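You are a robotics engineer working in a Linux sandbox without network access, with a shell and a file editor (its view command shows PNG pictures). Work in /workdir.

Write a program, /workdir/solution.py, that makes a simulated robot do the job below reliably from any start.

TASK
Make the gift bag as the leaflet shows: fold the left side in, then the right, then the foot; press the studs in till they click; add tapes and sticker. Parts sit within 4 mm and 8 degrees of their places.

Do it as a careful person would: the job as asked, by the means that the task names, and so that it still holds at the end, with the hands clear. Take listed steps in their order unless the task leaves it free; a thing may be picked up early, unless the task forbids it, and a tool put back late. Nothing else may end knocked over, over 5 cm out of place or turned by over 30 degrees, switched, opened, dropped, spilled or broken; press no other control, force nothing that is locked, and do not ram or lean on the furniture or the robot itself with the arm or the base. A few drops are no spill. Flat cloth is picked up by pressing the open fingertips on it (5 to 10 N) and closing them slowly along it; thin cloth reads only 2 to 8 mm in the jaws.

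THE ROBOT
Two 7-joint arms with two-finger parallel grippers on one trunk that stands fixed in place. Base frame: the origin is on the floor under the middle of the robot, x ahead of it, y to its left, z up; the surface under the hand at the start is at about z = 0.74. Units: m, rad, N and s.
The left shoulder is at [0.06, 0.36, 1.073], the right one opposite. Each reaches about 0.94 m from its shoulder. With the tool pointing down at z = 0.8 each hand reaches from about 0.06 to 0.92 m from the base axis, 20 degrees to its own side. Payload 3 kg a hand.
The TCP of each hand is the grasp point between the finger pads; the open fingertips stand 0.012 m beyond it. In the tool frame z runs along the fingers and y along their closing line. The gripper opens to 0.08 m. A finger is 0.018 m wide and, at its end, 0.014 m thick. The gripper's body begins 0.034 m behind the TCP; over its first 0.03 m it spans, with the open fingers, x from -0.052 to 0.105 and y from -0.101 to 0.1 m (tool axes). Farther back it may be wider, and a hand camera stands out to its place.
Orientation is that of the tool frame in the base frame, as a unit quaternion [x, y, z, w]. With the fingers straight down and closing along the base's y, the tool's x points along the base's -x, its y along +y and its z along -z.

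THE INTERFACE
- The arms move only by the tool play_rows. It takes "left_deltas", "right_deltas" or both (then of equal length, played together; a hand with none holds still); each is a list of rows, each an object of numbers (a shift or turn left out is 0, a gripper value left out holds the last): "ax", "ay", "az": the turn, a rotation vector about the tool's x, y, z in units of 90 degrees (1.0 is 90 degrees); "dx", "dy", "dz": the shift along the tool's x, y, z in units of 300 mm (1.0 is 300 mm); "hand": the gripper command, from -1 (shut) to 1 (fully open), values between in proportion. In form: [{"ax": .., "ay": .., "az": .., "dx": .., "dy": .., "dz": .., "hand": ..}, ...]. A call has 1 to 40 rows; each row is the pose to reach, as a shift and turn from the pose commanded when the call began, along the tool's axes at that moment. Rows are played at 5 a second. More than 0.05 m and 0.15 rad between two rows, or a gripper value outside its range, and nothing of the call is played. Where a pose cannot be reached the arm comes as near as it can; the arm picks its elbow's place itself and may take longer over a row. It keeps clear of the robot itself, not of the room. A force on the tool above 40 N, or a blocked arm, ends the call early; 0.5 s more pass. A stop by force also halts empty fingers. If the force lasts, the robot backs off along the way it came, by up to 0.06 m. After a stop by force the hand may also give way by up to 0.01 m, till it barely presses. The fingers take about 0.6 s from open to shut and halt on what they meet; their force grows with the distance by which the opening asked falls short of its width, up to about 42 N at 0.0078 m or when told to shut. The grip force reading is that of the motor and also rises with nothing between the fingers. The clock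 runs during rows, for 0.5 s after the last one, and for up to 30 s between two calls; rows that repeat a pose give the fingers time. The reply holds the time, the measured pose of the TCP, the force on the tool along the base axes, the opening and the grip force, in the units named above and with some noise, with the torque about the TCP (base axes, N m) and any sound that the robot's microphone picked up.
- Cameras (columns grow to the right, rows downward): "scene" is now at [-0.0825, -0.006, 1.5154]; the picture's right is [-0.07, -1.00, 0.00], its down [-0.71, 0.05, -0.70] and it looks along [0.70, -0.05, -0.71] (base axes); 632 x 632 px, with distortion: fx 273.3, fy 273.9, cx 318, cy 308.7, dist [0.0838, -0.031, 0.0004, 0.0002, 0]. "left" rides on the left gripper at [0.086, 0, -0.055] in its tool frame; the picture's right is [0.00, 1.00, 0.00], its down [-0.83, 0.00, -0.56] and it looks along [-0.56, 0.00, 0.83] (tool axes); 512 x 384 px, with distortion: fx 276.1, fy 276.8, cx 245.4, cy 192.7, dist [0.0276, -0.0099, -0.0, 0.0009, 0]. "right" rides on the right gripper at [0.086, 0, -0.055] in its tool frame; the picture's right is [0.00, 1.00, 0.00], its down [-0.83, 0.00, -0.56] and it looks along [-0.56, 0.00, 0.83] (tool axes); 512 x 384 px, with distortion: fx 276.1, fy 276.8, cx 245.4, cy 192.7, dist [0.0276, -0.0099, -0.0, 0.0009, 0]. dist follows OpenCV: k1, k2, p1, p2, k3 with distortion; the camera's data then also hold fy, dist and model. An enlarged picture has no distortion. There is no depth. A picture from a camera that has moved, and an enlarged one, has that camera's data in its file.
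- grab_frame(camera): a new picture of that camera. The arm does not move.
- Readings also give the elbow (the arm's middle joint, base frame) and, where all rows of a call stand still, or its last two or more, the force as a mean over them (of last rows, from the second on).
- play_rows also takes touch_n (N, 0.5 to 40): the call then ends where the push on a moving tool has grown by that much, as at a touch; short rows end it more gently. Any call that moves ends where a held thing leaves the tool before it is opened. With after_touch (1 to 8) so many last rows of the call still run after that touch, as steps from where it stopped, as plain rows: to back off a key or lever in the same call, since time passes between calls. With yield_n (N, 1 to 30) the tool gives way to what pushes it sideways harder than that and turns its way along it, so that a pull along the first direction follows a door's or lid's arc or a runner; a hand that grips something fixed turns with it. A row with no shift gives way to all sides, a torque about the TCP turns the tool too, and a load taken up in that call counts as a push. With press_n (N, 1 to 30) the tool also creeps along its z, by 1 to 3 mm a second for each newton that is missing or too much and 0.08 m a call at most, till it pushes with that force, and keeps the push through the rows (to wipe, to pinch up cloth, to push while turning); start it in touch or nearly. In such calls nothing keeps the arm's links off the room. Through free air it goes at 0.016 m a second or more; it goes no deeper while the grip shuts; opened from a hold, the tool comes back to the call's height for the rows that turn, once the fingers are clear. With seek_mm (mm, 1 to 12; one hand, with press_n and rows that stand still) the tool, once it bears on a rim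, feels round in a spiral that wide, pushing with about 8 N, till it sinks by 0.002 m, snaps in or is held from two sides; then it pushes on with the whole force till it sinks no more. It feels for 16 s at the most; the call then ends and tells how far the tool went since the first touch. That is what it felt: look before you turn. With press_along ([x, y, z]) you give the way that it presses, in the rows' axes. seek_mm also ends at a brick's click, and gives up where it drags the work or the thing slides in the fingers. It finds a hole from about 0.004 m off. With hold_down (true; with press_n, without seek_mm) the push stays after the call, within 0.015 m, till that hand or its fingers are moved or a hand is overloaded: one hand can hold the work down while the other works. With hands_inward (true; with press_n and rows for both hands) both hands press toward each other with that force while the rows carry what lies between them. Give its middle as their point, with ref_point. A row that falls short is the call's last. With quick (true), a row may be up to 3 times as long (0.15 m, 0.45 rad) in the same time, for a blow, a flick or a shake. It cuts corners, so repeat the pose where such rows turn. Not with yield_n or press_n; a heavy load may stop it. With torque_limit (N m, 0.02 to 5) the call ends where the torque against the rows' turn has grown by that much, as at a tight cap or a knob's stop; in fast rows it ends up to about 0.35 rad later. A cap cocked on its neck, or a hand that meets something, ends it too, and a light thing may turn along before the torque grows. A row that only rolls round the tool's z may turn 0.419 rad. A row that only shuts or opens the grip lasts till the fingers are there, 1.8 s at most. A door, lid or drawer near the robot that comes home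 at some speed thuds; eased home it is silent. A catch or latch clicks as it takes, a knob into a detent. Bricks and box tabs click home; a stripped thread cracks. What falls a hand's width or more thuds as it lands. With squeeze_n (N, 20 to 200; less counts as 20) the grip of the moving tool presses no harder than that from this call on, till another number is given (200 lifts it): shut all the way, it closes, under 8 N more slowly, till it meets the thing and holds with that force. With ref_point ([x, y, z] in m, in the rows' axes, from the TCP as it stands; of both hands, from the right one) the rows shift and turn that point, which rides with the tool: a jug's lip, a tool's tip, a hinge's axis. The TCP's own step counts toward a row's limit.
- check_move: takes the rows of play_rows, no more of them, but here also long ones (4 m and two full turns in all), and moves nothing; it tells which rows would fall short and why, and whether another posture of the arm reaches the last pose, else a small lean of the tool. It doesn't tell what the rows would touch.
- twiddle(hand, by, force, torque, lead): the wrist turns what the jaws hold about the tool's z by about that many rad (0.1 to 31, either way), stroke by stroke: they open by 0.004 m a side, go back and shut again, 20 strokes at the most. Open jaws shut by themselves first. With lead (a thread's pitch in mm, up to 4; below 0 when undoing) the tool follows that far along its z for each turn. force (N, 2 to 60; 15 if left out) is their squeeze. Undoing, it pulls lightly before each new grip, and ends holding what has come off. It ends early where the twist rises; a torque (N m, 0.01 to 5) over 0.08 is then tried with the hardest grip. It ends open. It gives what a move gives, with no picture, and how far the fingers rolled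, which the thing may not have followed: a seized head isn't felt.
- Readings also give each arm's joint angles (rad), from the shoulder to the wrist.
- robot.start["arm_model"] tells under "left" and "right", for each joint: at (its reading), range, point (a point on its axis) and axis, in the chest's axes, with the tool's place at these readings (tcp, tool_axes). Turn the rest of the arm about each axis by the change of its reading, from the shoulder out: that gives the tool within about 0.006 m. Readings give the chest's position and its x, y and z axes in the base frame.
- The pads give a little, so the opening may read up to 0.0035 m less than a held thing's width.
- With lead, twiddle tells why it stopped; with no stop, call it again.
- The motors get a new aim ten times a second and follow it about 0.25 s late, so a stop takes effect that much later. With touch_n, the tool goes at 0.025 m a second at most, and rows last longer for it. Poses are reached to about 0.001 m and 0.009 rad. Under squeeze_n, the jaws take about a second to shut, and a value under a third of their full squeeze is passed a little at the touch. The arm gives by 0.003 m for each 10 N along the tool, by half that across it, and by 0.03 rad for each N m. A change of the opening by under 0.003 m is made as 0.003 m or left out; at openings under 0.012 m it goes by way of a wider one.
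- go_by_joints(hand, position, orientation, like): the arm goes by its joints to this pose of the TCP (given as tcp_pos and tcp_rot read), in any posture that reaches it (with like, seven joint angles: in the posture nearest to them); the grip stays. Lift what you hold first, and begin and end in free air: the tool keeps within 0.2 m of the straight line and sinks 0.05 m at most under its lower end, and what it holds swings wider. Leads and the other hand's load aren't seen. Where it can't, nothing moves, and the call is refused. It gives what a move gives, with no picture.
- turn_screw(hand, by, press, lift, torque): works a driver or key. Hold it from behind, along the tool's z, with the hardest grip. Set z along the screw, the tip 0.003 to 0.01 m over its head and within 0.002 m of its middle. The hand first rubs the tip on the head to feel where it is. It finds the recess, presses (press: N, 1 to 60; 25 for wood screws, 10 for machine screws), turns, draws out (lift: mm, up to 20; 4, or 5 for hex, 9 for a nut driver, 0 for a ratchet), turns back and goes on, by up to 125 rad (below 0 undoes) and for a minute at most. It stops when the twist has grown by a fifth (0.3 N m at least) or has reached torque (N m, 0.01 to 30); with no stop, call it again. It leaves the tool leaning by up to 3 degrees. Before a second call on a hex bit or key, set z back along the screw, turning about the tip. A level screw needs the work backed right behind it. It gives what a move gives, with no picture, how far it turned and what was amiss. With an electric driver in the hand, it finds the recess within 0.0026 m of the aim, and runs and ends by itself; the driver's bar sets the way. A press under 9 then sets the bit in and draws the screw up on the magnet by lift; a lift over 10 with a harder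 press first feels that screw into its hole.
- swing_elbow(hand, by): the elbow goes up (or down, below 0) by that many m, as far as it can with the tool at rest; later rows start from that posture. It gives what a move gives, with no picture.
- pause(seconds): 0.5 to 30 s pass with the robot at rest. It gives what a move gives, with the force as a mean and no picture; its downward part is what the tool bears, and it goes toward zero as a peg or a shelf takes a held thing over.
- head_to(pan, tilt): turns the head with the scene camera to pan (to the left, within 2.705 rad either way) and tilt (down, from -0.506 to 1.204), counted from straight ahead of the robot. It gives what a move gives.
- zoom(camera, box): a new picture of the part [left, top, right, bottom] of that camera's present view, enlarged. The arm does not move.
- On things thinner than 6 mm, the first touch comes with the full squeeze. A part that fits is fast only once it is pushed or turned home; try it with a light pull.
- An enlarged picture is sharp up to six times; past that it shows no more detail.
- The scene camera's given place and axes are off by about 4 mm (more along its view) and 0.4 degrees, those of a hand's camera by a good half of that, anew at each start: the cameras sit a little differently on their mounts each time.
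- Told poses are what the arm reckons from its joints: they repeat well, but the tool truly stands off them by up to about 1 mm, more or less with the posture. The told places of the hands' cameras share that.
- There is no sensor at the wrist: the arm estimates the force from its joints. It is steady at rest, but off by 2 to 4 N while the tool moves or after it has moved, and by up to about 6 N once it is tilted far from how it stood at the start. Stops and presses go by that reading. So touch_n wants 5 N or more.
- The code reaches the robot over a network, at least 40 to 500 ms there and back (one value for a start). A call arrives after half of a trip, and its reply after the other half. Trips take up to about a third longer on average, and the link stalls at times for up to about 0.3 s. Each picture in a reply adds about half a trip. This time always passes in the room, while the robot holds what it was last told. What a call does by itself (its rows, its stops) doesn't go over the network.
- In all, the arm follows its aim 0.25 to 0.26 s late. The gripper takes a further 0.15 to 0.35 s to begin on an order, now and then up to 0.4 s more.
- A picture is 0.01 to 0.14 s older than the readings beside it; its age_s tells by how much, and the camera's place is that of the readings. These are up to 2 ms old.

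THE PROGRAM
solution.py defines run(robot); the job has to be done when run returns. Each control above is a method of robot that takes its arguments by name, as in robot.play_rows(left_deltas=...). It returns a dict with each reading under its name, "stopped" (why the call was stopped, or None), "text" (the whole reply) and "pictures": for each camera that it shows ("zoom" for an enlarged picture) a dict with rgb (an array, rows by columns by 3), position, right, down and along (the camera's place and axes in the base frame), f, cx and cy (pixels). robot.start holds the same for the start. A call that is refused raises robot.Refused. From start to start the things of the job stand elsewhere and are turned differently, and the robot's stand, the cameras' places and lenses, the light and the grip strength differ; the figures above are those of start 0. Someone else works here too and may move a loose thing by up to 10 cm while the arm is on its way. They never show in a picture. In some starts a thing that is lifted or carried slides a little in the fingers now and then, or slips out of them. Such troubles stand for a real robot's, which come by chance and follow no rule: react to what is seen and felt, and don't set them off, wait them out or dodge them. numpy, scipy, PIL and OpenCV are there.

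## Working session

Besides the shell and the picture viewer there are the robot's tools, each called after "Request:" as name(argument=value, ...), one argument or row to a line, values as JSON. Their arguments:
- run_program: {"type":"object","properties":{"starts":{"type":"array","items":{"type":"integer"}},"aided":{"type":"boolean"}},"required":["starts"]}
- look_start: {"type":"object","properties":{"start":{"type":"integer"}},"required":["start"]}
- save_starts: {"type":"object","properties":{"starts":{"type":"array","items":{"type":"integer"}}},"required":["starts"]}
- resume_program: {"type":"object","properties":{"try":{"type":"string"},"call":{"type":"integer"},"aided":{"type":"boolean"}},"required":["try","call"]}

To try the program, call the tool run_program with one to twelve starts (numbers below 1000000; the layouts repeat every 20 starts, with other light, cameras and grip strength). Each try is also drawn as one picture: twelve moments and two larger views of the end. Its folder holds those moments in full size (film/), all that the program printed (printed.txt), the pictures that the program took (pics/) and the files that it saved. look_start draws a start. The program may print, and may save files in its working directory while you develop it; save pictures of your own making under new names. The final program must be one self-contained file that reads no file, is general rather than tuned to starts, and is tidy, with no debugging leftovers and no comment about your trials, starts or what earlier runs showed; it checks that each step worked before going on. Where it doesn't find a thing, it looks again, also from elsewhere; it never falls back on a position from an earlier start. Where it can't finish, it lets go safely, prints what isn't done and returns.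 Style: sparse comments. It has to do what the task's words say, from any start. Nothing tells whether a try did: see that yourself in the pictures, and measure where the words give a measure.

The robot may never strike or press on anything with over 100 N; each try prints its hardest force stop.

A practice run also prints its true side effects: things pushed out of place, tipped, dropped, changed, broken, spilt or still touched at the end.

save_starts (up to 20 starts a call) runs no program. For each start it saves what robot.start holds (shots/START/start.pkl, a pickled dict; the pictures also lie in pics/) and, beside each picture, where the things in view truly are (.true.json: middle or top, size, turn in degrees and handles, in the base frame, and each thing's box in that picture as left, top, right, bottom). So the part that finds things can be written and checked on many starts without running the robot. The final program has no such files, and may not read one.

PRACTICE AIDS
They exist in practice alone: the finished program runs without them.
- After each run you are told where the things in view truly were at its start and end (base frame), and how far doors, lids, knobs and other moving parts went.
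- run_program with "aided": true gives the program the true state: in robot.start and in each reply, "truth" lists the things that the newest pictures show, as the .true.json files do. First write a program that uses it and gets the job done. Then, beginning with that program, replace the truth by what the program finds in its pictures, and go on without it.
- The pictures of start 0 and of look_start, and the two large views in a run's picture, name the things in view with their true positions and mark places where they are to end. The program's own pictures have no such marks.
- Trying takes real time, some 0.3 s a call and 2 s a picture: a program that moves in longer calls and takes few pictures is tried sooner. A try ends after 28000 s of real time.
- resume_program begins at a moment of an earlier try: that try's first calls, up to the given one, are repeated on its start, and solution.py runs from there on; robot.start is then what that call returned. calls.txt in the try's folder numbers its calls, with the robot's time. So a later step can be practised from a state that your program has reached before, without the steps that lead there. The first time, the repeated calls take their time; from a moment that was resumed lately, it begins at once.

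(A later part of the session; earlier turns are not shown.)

Request:
run_program(
  starts=[4,44,64,84],
  aided=true,
)

```text
start 4: the program ran to its end; ended at 137 s after 93 calls; force stops 0; side effects: press stud does not stay where it was left; press stud does not stay where it was left; picture: runs/125_start4/film.png
truly, at the start (base frame, m): printed sheet middle [0.562, 0.043, 0.74], turned -88.0 degrees; white tape strip middle [0.464, -0.299, 0.785], turned -120.0 degrees; white tape strip middle [0.516, -0.329, 0.785], turned -120.0 degrees; purple sticker middle [0.573, -0.36, 0.786], turned -120.0 degrees; gold press stud middle [0.484, 0.315, 0.747], turned 121.0 degrees; gold press stud middle [0.643, 0.352, 0.747], turned 152.0 degrees; gold press stud middle [0.661, 0.234, 0.747], turned -44.0 degrees; printed sheet right flap middle [0.569, -0.081, 0.756], turned to 19.7 degrees (shut 180.0, open 0.0); leaflet middle [0.826, -0.002, 0.873], turned -90.0 degrees; printed sheet left flap middle [0.559, 0.166, 0.756], turned to 19.7 degrees (shut 180.0, open 0.0); stud holder middle [0.568, 0.29, 0.748], turned -90.0 degrees; tape strip holder middle [0.51, -0.349, 0.762], turned -120.0 degrees; printed sheet foot flap middle [0.435, 0.037, 0.751], turned to 32.0 degrees (shut 180.0, open 0.0)
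truly, at the end (base frame, m): printed sheet middle [0.562, 0.043, 0.74], turned -88.0 degrees; white tape strip middle [0.464, -0.299, 0.785], turned -120.0 degrees; white tape strip middle [0.516, -0.329, 0.785], turned -120.0 degrees; purple sticker middle [0.573, -0.36, 0.786], turned -120.0 degrees; tape strip holder middle [0.51, -0.349, 0.762], turned -120.0 degrees; stud holder middle [0.568, 0.29, 0.748], turned -90.0 degrees
truly, parts that move: printed sheet right flap turns from 180 (shut) to 0 (open) degrees: 19.7 at the start, 19.7 to 19.7 on the way, 19.7 at the end; printed sheet left flap turns from 180 (shut) to 0 (open) degrees: 19.7 at the start, 19.7 to 19.7 on the way, 19.7 at the end; printed sheet foot flap turns from 180 (shut) to 0 (open) degrees: 32 at the start, 32 to 32 on the way, 32 at the end

start 44: the program crashed; ended at 89 s after 49 calls; force stops 0; side effects: press stud is still touched; picture: runs/125_start44/film.png
truly, at the start (base frame, m): printed sheet middle [0.562, 0.043, 0.74], turned -88.0 degrees; white tape strip middle [0.464, -0.299, 0.785], turned -120.0 degrees; white tape strip middle [0.516, -0.329, 0.785], turned -120.0 degrees; purple sticker middle [0.573, -0.36, 0.786], turned -120.0 degrees; gold press stud middle [0.484, 0.315, 0.747], turned 121.0 degrees; gold press stud middle [0.643, 0.352, 0.747], turned 152.0 degrees; gold press stud middle [0.661, 0.234, 0.747], turned -44.0 degrees; printed sheet right flap middle [0.569, -0.081, 0.756], turned to 19.7 degrees (shut 180.0, open 0.0); tape strip holder middle [0.51, -0.349, 0.762], turned -120.0 degrees; stud holder middle [0.568, 0.29, 0.748], turned -90.0 degrees; printed sheet left flap middle [0.559, 0.166, 0.756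], turned to 19.7 degrees (shut 180.0, open 0.0); printed sheet foot flap middle [0.435, 0.038, 0.751], turned to 32.0 degrees (shut 180.0, open 0.0); leaflet middle [0.826, -0.001, 0.873], turned -90.0 degrees
truly, at the end (base frame, m): printed sheet middle [0.562, 0.043, 0.74], turned -88.0 degrees; white tape strip middle [0.464, -0.299, 0.785], turned -120.0 degrees; white tape strip middle [0.516, -0.329, 0.785], turned -120.0 degrees; purple sticker middle [0.573, -0.36, 0.786], turned -120.0 degrees; gold press stud middle [0.484, 0.315, 0.747], turned 121.0 degrees; gold press stud middle [0.649, 0.352, 0.755], turned -88.0 degrees; gold press stud middle [0.661, 0.234, 0.747], turned -44.0 degrees; stud holder middle [0.568, 0.29, 0.748], turned -90.0 degrees; printed sheet left flap middle [0.559, 0.166, 0.756], turned to 19.7 degrees (shut 180.0, open 0.0); tape strip holder middle [0.51, -0.349, 0.762], turned -120.0 degrees; printed sheet foot flap middle [0.435, 0.038, 0.751], turned to 32.0 degrees (shut 180.0, open 0.0); leaflet middle [0.826, -0.001, 0.873], turned -90.0 degrees; printed sheet right flap middle [0.569, -0.081, 0.756], turned to 19.7 degrees (shut 180.0, open 0.0)
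truly, parts that move: printed sheet right flap turns from 180 (shut) to 0 (open) degrees: 19.7 at the start, 19.7 to 19.7 on the way, 19.7 at the end; printed sheet left flap turns from 180 (shut) to 0 (open) degrees: 19.7 at the start, 19.7 to 19.7 on the way, 19.7 at the end; printed sheet foot flap turns from 180 (shut) to 0 (open) degrees: 32 at the start, 32 to 32 on the way, 32 at the end
Traceback (most recent call last):
  File "solution.py", line 1928, in run
    put(j,rng,*[(0.002,'old'),(0.002,'new'),(0,'new'),(-0.002,'new')][n%4])
    ~~~^^^^^^^^^^^^^^^^^^^^^^^^^^^^^^^^^^^^^^^^^^^^^^^^^^^^^^^^^^^^^^^^^^^^
  File "solution.py", line 1897, in put
    pitch,t=ps[rng.integers(len(ps))]
               ~~~~~~~~~~~~^^^^^^^^^
  File "numpy/random/_generator.pyx", line 677, in numpy.random._generator.Generator.integers
  File "numpy/random/_bounded_integers.pyx", line 1334, in numpy.random._bounded_integers._rand_int64
ValueError: high <= 0

start 64: the program ran to its end; ended at 745 s after 433 calls; force stops 0; side effects: press stud does not stay where it was left; picture: runs/125_start64/film.png
truly, at the start (base frame, m): printed sheet middle [0.562, 0.043, 0.74], turned -88.0 degrees; white tape strip middle [0.464, -0.299, 0.785], turned -120.0 degrees; white tape strip middle [0.516, -0.329, 0.785], turned -120.0 degrees; purple sticker middle [0.573, -0.36, 0.786], turned -120.0 degrees; gold press stud middle [0.484, 0.315, 0.747], turned 121.0 degrees; gold press stud middle [0.643, 0.352, 0.747], turned 152.0 degrees; gold press stud middle [0.661, 0.234, 0.747], turned -44.0 degrees; stud holder middle [0.568, 0.29, 0.748], turned -90.0 degrees; printed sheet left flap middle [0.559, 0.166, 0.756], turned to 19.7 degrees (shut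 180.0, open 0.0); printed sheet right flap middle [0.569, -0.081, 0.756], turned to 19.7 degrees (shut 180.0, open 0.0); leaflet middle [0.826, -0.001, 0.873], turned -90.0 degrees; printed sheet foot flap middle [0.435, 0.038, 0.751], turned to 32.0 degrees (shut 180.0, open 0.0); tape strip holder middle [0.51, -0.349, 0.762], turned -120.0 degrees
truly, at the end (base frame, m): printed sheet middle [0.562, 0.042, 0.74], turned -88.0 degrees; white tape strip middle [0.464, -0.299, 0.785], turned -120.0 degrees; white tape strip middle [0.516, -0.329, 0.785], turned -120.0 degrees; purple sticker middle [0.573, -0.36, 0.786], turned -120.0 degrees; gold press stud middle [0.912, 0.463, 0.747], turned 115.0 degrees; tape strip holder middle [0.51, -0.349, 0.762], turned -120.0 degrees; stud holder middle [0.568, 0.29, 0.748], turned -90.0 degrees
truly, parts that move: printed sheet left flap turns from 180 (shut) to 0 (open) degrees: 19.7 at the start, 19.5 to 19.7 on the way, 19.5 at the end; printed sheet right flap turns from 180 (shut) to 0 (open) degrees: 19.7 at the start, 19.7 to 19.7 on the way, 19.7 at the end; printed sheet foot flap turns from 180 (shut) to 0 (open) degrees: 32 at the start, 32 to 32 on the way, 32 at the end

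start 84: the program ran to its end; ended at 760 s after 525 calls; force stops 0; side effects: press stud does not stay where it was left; press stud does not stay where it was left; press stud does not stay where it was left; picture: runs/125_start84/film.png
truly, at the start (base frame, m): printed sheet middle [0.562, 0.043, 0.74], turned -88.0 degrees; white tape strip middle [0.464, -0.299, 0.785], turned -120.0 degrees; white tape strip middle [0.516, -0.329, 0.785], turned -120.0 degrees; purple sticker middle [0.573, -0.36, 0.786], turned -120.0 degrees; gold press stud middle [0.484, 0.315, 0.747], turned 121.0 degrees; gold press stud middle [0.643, 0.352, 0.747], turned 152.0 degrees; gold press stud middle [0.661, 0.234, 0.747], turned -44.0 degrees; printed sheet right flap middle [0.569, -0.081, 0.756], turned to 19.7 degrees (shut 180.0, open 0.0); stud holder middle [0.568, 0.29, 0.748], turned -90.0 degrees; tape strip holder middle [0.51, -0.349, 0.762], turned -120.0 degrees; printed sheet left flap middle [0.559, 0.166, 0.756], turned to 19.7 degrees (shut 180.0, open 0.0); leaflet middle [0.826, -0.001, 0.873], turned -90.0 degrees; printed sheet foot flap middle [0.435, 0.038, 0.751], turned to 32.0 degrees (shut 180.0, open 0.0)
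truly, at the end (base frame, m): printed sheet middle [0.562, 0.043, 0.74], turned -88.0 degrees; white tape strip middle [0.464, -0.299, 0.785], turned -120.0 degrees; white tape strip middle [0.516, -0.329, 0.785], turned -120.0 degrees; purple sticker middle [0.573, -0.36, 0.786], turned -120.0 degrees; tape strip holder middle [0.51, -0.349, 0.762], turned -120.0 degrees; stud holder middle [0.568, 0.29, 0.748], turned -90.0 degrees
truly, parts that move: printed sheet right flap turns from 180 (shut) to 0 (open) degrees: 19.7 at the start, 19.7 to 19.7 on the way, 19.7 at the end; printed sheet left flap turns from 180 (shut) to 0 (open) degrees: 19.7 at the start, 19.7 to 19.7 on the way, 19.7 at the end; printed sheet foot flap turns from 180 (shut) to 0 (open) degrees: 32 at the start, 32 to 32 on the way, 32 at the end
```

```bash
cd /workdir && for s in 4 64 84; do echo == $s; grep -E "^PUT|^T " runs/125_start$s/log.txt | cut -c1-60 | sed 's/PUT //' | tr '\n' '|'; echo; done
```

```text
== 4
old 2 -33 33 - 2 LOST|new 2 -33 33 t 0 0|new 0 33 33 t 0 LOST|new -2 33 33 t -1 LOST|
== 64
old 2 -33 33 - 9 LOST|new 2 -33 33 t 1 LOST|new 0 33 33 t 2 LOST|new -2 -8 92 t -1 92|old 2 44 33 - 1 33|new 2 0 33 - 3 33|new 0 0 33 t 1 33|new -2 0 33 t 0 33|old 2 0 33 - 2 92|new 2 51 33 t 0 33|new 0 0 33 t -1 33|new -2 0 33 t 1 33|old 2 0 33 - 2 33|new 2 0 33 t 2 33|new 0 0 33 t 0 33|new -2 0 33 t 1 33|old 2 0 33 - 0 LOST|T the stud isn't to be seen there|T the stud isn't to be seen there|T the stud isn't to be seen there|T the stud isn't to be seen there|T the stud isn't to be seen there|T the stud isn't to be seen there|T the stud isn't to be seen there|T the stud isn't to be seen there|T the stud isn't to be seen there|T the stud isn't to be seen there|T the stud isn't to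 be seen there|T the stud isn't to be seen there|T the stud isn't to be seen there|T the stud isn't to be seen there|T the stud isn't to be seen there|T the stud isn't to be seen there|T the stud isn't to be seen there|T the stud isn't to be seen there|T the stud isn't to be seen there|T the stud isn't to be seen there|T the stud isn't to be seen there|T the stud isn't to be seen there|T the stud isn't to be seen there|
== 84
T the stud has gone|new 2 -8 92 - 6 92|new 0 -15 92 t 1 92|new -2 -15 92 t 1 92|old 2 -15 92 - 0 92|new 2 -15 92 t 2 92|new 0 -15 92 t 0 92|new -2 44 33 t 0 33|T stopped in row 10 (left hand): the held thing left the too|new 2 -33 33 t 1 LOST|new 0 0 33 t 0 33|new -2 0 33 t 0 33|old 2 0 33 - 1 33|new 2 0 33 t 2 33|new 0 0 33 t 1 33|new -2 0 33 t 1 33|old 2 0 33 - 0 33|new 2 0 33 - 4 33|new 0 0 33 t 2 32|new -2 0 33 t 0 33|old 2 0 33 - 1 33|new 2 0 33 - 5 33|new 0 0 33 t 3 33|new -2 0 33 t 0 33|old 2 0 33 - 2 33|new 2 0 33 t 1 33|new 0 0 33 t 1 33|new -2 0 33 t 0 33|old 2 0 33 - 2 LOST|new 2 33 33 t 2 LOST|
```

```bash
cd /workdir && ls && cat src/55_loose.py && cat dev/put2.py
```

```text
build.sh
crop.py
dev
devlib.py
ed.py
fx.py
ins.py
lab.py
last.sh
lg.sh
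mont.py
pic.py
picio.py
pics
py.sh
rel.py
resume.py
runs
shots
sm.sh
solution.py
src
st.sh
start0
t
tab.py
tab2.py


# ---------------------------------------------------------------- loose studs

STUD_WIDTH = 0.024
# How far beyond the TCP a stud's head sits: as deep in the jaws as the table allows, or proud of the fingertips.
DEEP, PROUD = 0.0045, 0.008


class Tidier(Workplace):
    """Takes up loose studs and makes room round the sheet."""

    def __init__(self, robot):
        super().__init__(robot)
        self.picker, self.held, self.grip_pitch = self.left, None, 0.0

    def examine(self, near):
        """Looks closely at a stud from two sides or more, with the hand that is to take it."""
        above = placing(Z * TIP, pointing(), near)
        arm = self.picker = self.left if self.left.slack(above) > min(0.03, self.right.slack(above)) else self.right
        self.studs = [place for place in self.studs if apart(place, near) > 0.012] + [near]
        views, places, screens = [], [], self.sheet.boxes()[:PANEL_FACE] + list(self.fixtures.values())
        for _ in self.viewpoints(arm, near, 0.19, arm.sign * np.array([0.0, -1.3, 1.3, -2.5]), STUD_WIDTH):
            view = self.picture(arm.side, rings(near, 0.04), 0.04)
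            found = [place for place, _ in gold_patches(view, near[2], 0.4) if apart(place, near) < 0.035]
            if found:
                views, places = views[-2:] + [view], places[-2:] + [min(found, key=lambda place: apart(place, near))]
                near = self.studs[-1] = crossing([view.eye.at for view in views], places, near)
                stud = fit_stud(views, near, screens) if len(views) > 1 else None
                if stud:
                    self.studs[-1] = stud.centre
                    return self.at_rest(stud)
            elif depth_in(self.table, near) < 0 or clearance(screens, near[None]) > 0.04:
                break
        self.free_from_sheet(Stud(near))
        raise Trouble("the stud isn't to be seen there")

    def at_rest(self, stud):
        """Rounds a stud's tilt and height to those at which it can lie on a level."""
        tilt = min(RESTING_TILTS, key=lambda tilt: abs(tilt - stud.tilt))
        if abs(tilt - stud.tilt) > rad(13) or self.on_flap(stud):
            return stud
        stud = Stud(stud.centre, Z * np.cos(tilt) + heading(azimuth(stud.axis)) * np.sin(tilt))
        floor = self.table_z + 0.001 * (depth_in(self.sheet.faces()[PANEL_FACE], stud.centre) > 0)
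        rise = stud.centre[2] - stud.extent(-Z) - floor
        return Stud(stud.centre - Z * rise * (abs(rise) < 0.0025), stud.axis)

    def on_flap(self, stud):
        spots = [(box, box.pose.local(stud.centre) * (1, 1, np.sign(np.cos(angle))))
                 for box, angle in zip(self.sheet.boxes(), self.sheet.angles)]
        return any(np.all((spot > box.low + 0.002 * Z) & (spot < box.high + 0.012 * Z)) for box, spot in spots)

    def grasp_plan(self, stud, seat, askew=False):
        """The best pose in which to take a stud by its head, and the room left. Held askew, it can only be moved."""
        arm, lying = self.picker, azimuth(-stud.axis)
        if abs(stud.axis[2]) > 0.999:
            yaws = [(yaw, 0.0005 * abs(yaw)) for yaw in arm.sign * np.arange(-30, 13) * np.pi / 24]
        elif askew:
            yaws = [(lying + twist, 0.004 * abs(np.sin(2 * twist))) for twist in np.arange(48) * np.pi / 24]
        else:
            yaws = [(lying, 0.0), (lying + np.pi, 0.005)]
        cloud = np.vstack([self.obstacles(but=stud.centre), surface(self.sheet.boxes()[:PANEL_FACE], 0.006)])
        offsets = cloud - stud.centre
        cloud = cloud[(offsets[:, 2] > seat - 0.0108) & (np.linalg.norm(offsets, axis=1) < 0.25)]
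        # The wrist can turn a fallen stud farthest if it takes it off the middle and with the camera low.
        best_across = -0.0025 * (stud.tilt > rad(20) and not askew)
        best_pitch = rad(-15) * (stud.tilt > rad(60) and not askew)
        options, pitches = [], rad([0, -8, 8, -15, 15, -24, 24])
        for (yaw, penalty), pitch, across in product(yaws, pitches, (-0.004, -0.0025, 0, 0.0025, 0.004)):
            below = stud.extent(-Z) - 0.0009 - (0.009 + np.sign(pitch) * across) * abs(np.sin(pitch))
            depth = max(seat, TIP - below / np.cos(pitch))
            penalty += 0.02 * abs(pitch - best_pitch) + 0.6 * abs(across - best_across) + (depth - seat)
            options.append((penalty, placing((across, 0, depth), pointing(yaw, pitch), stud.centre)))
        best, least = None, np.inf
        for penalty, pose in sorted(options, key=lambda option: option[0]):
            if penalty < least and arm.can_turn(pose):
                boxes = hand_boxes(pose, STUD_WIDTH) + hand_boxes(pose + pose.axes[:, 2] * -0.02, STUD_WIDTH)
                room = min(arm.slack(pose), clearance(boxes, cloud))
                cost = penalty + np.interp(room, (-1.0, 0.002, 0.008), (4.0, 0.005, 0.0))
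                if cost < least:
                    best, least = (pose, room), cost
        if best is None:
            raise Trouble("the hand can't turn to the stud")
        return best

    def pick(self, stud, seat=DEEP):
        pose, room = self.grasp_plan(stud, seat)
        if room < 0.001 and self.free_from_sheet(stud):
            stud = self.examine(stud.centre)
            pose, room = self.grasp_plan(stud, seat)
        if room < 0.001:
            pose, room = self.grasp_plan(stud, seat, askew=True)
        if room < -0.003:
            raise Trouble("there is no room for the hand at the stud")
        arm, back = self.picker, -pose.axes[:, 2]
        self.travel(arm, pose + back * 0.055, STUD_WIDTH, 0.06)
        view = self.picture(arm.side, margin=0.02)
        if not any(apart(place, stud.centre) < 0.005 for place, _ in gold_patches(view, stud.centre[2], 0.3)):
            raise Trouble("the stud has gone")
        arm.move(pose + back * 0.015, step=0.02 if room > 0.005 else 0.005)
        idle = arm.load
        arm.move(pose, step=0.0025)
        if arm.load - idle > 9.0:
            raise Trouble("the fingers bear on something beside the stud")
        arm.grip(0.0)
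        self.studs = [place for place in self.studs if apart(place, stud.centre) > 0.012]
        self.held, self.grip_pitch = Stud(pose.local(stud.centre), stud.axis @ pose.axes), np.arcsin(pose.axes[2, 0])
        arm.lift(back, 0.05 if room < 0.005 or self.on_flap(stud) else 0.008)
        if not self.holds_stud():
            raise Trouble("the fingers missed the stud")
        if self.on_flap(stud) and not self.sheet_in_place(arm):
            arm.move(pose, step=0.006)
            self.release_stud()
            raise Trouble("the stud is caught in the flap")

    def carry(self, pose):
        """Takes the held stud to a pose, low over the table so that it can't fall far."""
        self.rig.travel({self.picker: pose}, self.everything(), self.table_z + 0.025, {}, 0.011)

    def release_stud(self, rise=0.05):
        self.picker.grip(STUD_WIDTH)
        self.held = None
        self.picker.lift(Z, rise)

    def holds_stud(self):
        if not 0.008 < self.picker.width < 0.018:
            self.held = None
        return self.held is not None

    def free_from_sheet(self, stud):
        """Drags the sheet off a stud that it hides or crowds. Tells whether it did."""
        if depth_in(self.sheet.faces()[PANEL_FACE], stud.centre) > -0.02 or stud.centre[2] > self.table_z + 0.013:
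            return False
        column = rings(stud.centre, 0.02, np.arange(5) / 100, 12)
        shift, _, room = self.free_shift(self.obstacles(), [self.sheet], [], self.sheet.inner_corners(0.5), column)
        if room > 0.005 or not shift.any():
            return False
        self.drag(shift)
        return True

    def set_aside(self):
        """Sets the held stud firmly down on a free spot, as upright as the wrist can bring it. Gives the spot."""
        arm, held = self.picker, self.held
        upright = wrap(np.arctan2(held.axis[0], -held.axis[2]), rad(30))
        pitches = [pitch for pitch in upright - RESTING_TILTS if rad(-33) < pitch < rad(75)]
        pitch = min(pitches[0], rad(52)) if pitches and abs(held.axis[1]) < 0.15 else self.grip_pitch
        axes = pointing(arm.sign * np.pi / 2 if pitch > rad(26) else 0.0, pitch)
        height = self.table_z + Stud(Z, axes @ held.axis).extent(-Z) - 0.0014
        cloud, holder = self.everything(), self.fixtures.get("stud holder")
        remote = max(self.sheet.centre[1] + 0.3, holder.pose.at[1] + 0.07 if holder else 0.0)

        def cost(spot):
            pose = placing(held.centre, axes, spot)
            room = min(nearest(cloud, spot) - 0.035, depth_in(self.table, spot) - 0.08, arm.slack(pose) - 0.03,
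                       clearance(hand_boxes(pose, STUD_WIDTH), cloud))
            cramp = 30 * max(0.015 - room, 0.0) + (not arm.can_turn(pose))
            return apart(spot, arm.aim.at) + 3 * max(remote - spot[1], 0.0) + cramp

        spot = min(grid(np.arange(0.36, 0.8, 0.02), np.arange(0.1, 0.45, 0.02), [height]), key=cost)
        pose = placing(held.centre, axes, spot)
        self.carry(pose + Z * 0.01)
        with suppress(Trouble):
            arm.move(pose, step=0.002, touch_n=12.0)
        self.release_stud()
        self.studs.append(spot + Z * 0.002)
        return self.studs[-1]

    def make_room(self, needs):
        """Clears studs away and drags the sheet till `needs()`, the last arguments of free_shift, are met."""
        for _ in range(10):
            faces = self.sheet.faces()
            crowding = [place for place in self.studs if max(depth_in(face, place) for face in faces) > -0.02]
            crowding.sort(key=lambda place: apart(place, self.sheet.centre))
            if not crowding:
                shift, cost, room = self.free_shift(self.obstacles(), *needs())
                if room > 0.01:
                    return
                if self.studs and cost > self.free_shift(self.fixed(), *needs())[1] + 0.08:
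                    crowding = sorted(self.studs, key=lambda place: -self.free_shift(
                        np.vstack([self.fixed(), Stud(place).points()]), *needs())[1])
                elif np.linalg.norm(shift) > 0.008:
                    self.drag(shift)
                elif room > 0.002:
                    return
                else:
                    break
            if crowding:
                self.pick(self.examine(crowding[0]))
                self.set_aside()
                self.survey()
        raise Trouble("there is no room round the sheet")
def put(self,rng,dz,mode):
    arm, held = self.picker, self.held
    upright = wrap(np.arctan2(held.axis[0], -held.axis[2]), rad(30))
    ps=[(p,t) for p,t in zip(upright-RESTING_TILTS,RESTING_TILTS) if rad(-33.5)<p<rad(52) and abs(t)<2]
    ps=[q for q in ps if abs(q[1])>0.1] or ps
    pitch,t=ps[rng.integers(len(ps))]
    axes = pointing(arm.sign * np.pi / 2 if pitch > rad(26) else 0.0, pitch)
    height = self.table_z + Stud(Z, axes @ held.axis).extent(-Z) + dz
    cloud=self.everything()
    def cost(spot):
        pose = placing(held.centre, axes, spot)
        room = min(nearest(cloud, spot) - 0.035, depth_in(self.table, spot) - 0.08, arm.slack(pose) - 0.03, clearance(hand_boxes(pose, STUD_WIDTH), cloud))
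        return apart(spot, arm.aim.at)+30 * max(0.015 - room, 0.0) + (not arm.can_turn(pose))+3*max(0.34-spot[1],0)
    spot = min(grid(np.arange(0.36, 0.8, 0.02), np.arange(0.1, 0.45, 0.02), [height]), key=cost)
    pose = placing(held.centre, axes, spot)
    self.carry(pose + Z * 0.0086); idle=arm.load; s=''
    try:
        if mode=='old': arm.move(pose+Z*-0.0014, step=0.002, touch_n=12.0)
        else: arm.move(pose+Z*-0.004, step=0.0015, touch_n=7.0)
    except Trouble as e: s='!' if 'limit' in str(e) else 't'
    f=arm.load-idle
    try: self.release_stud()
    except Trouble: s+='X'; self.release_stud()
    arm.move(arm.aim+Z*0.05)
    self.rig.picture(arm.side)
    q=[t for t in T(self,'gold press stud') if t['centre'][2]>0.74 and apart(np.array(t['centre']),spot)<0.1 and all(apart(np.array(t['centre']),q)>0.012 for q in self.studs)]
    if q: self.studs.append(np.array(q[0]['centre'])+Z*0.002)
    log('PUT',mode,round(dz*1e3),round(deg(pitch)),abs(round(deg(t))),s or '-',round(f),q[0]['tilt'] if q else 'LOST')
def run(robot):
    j=BagMaker(robot); j.calibrate(); j.survey()
    rng=np.random.default_rng(int(robot.start['pictures']['scene']['rgb'].sum()))
    for n in range(40):
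        try:
            if not j.studs: j.survey()
            if not j.studs: break
            j.pick(j.examine(j.studs[-1]))
            put(j,rng,*[(0.002,'old'),(0.002,'new'),(0,'new'),(-0.002,'new')][n%4])
        except Trouble as e:
            log('T',e); j.recover(); j.survey()
```

```bash
cd /workdir && wc -l src/*.py
```

```text
  171 src/10_math.py
  194 src/20_view.py
  210 src/30_sheet.py
  146 src/35_parts.py
  216 src/40_arm.py
  232 src/50_table.py
  191 src/55_loose.py
  120 src/60_fold.py
   98 src/70_studs.py
  186 src/80_tapes.py
   52 src/90_job.py
 1816 total
```

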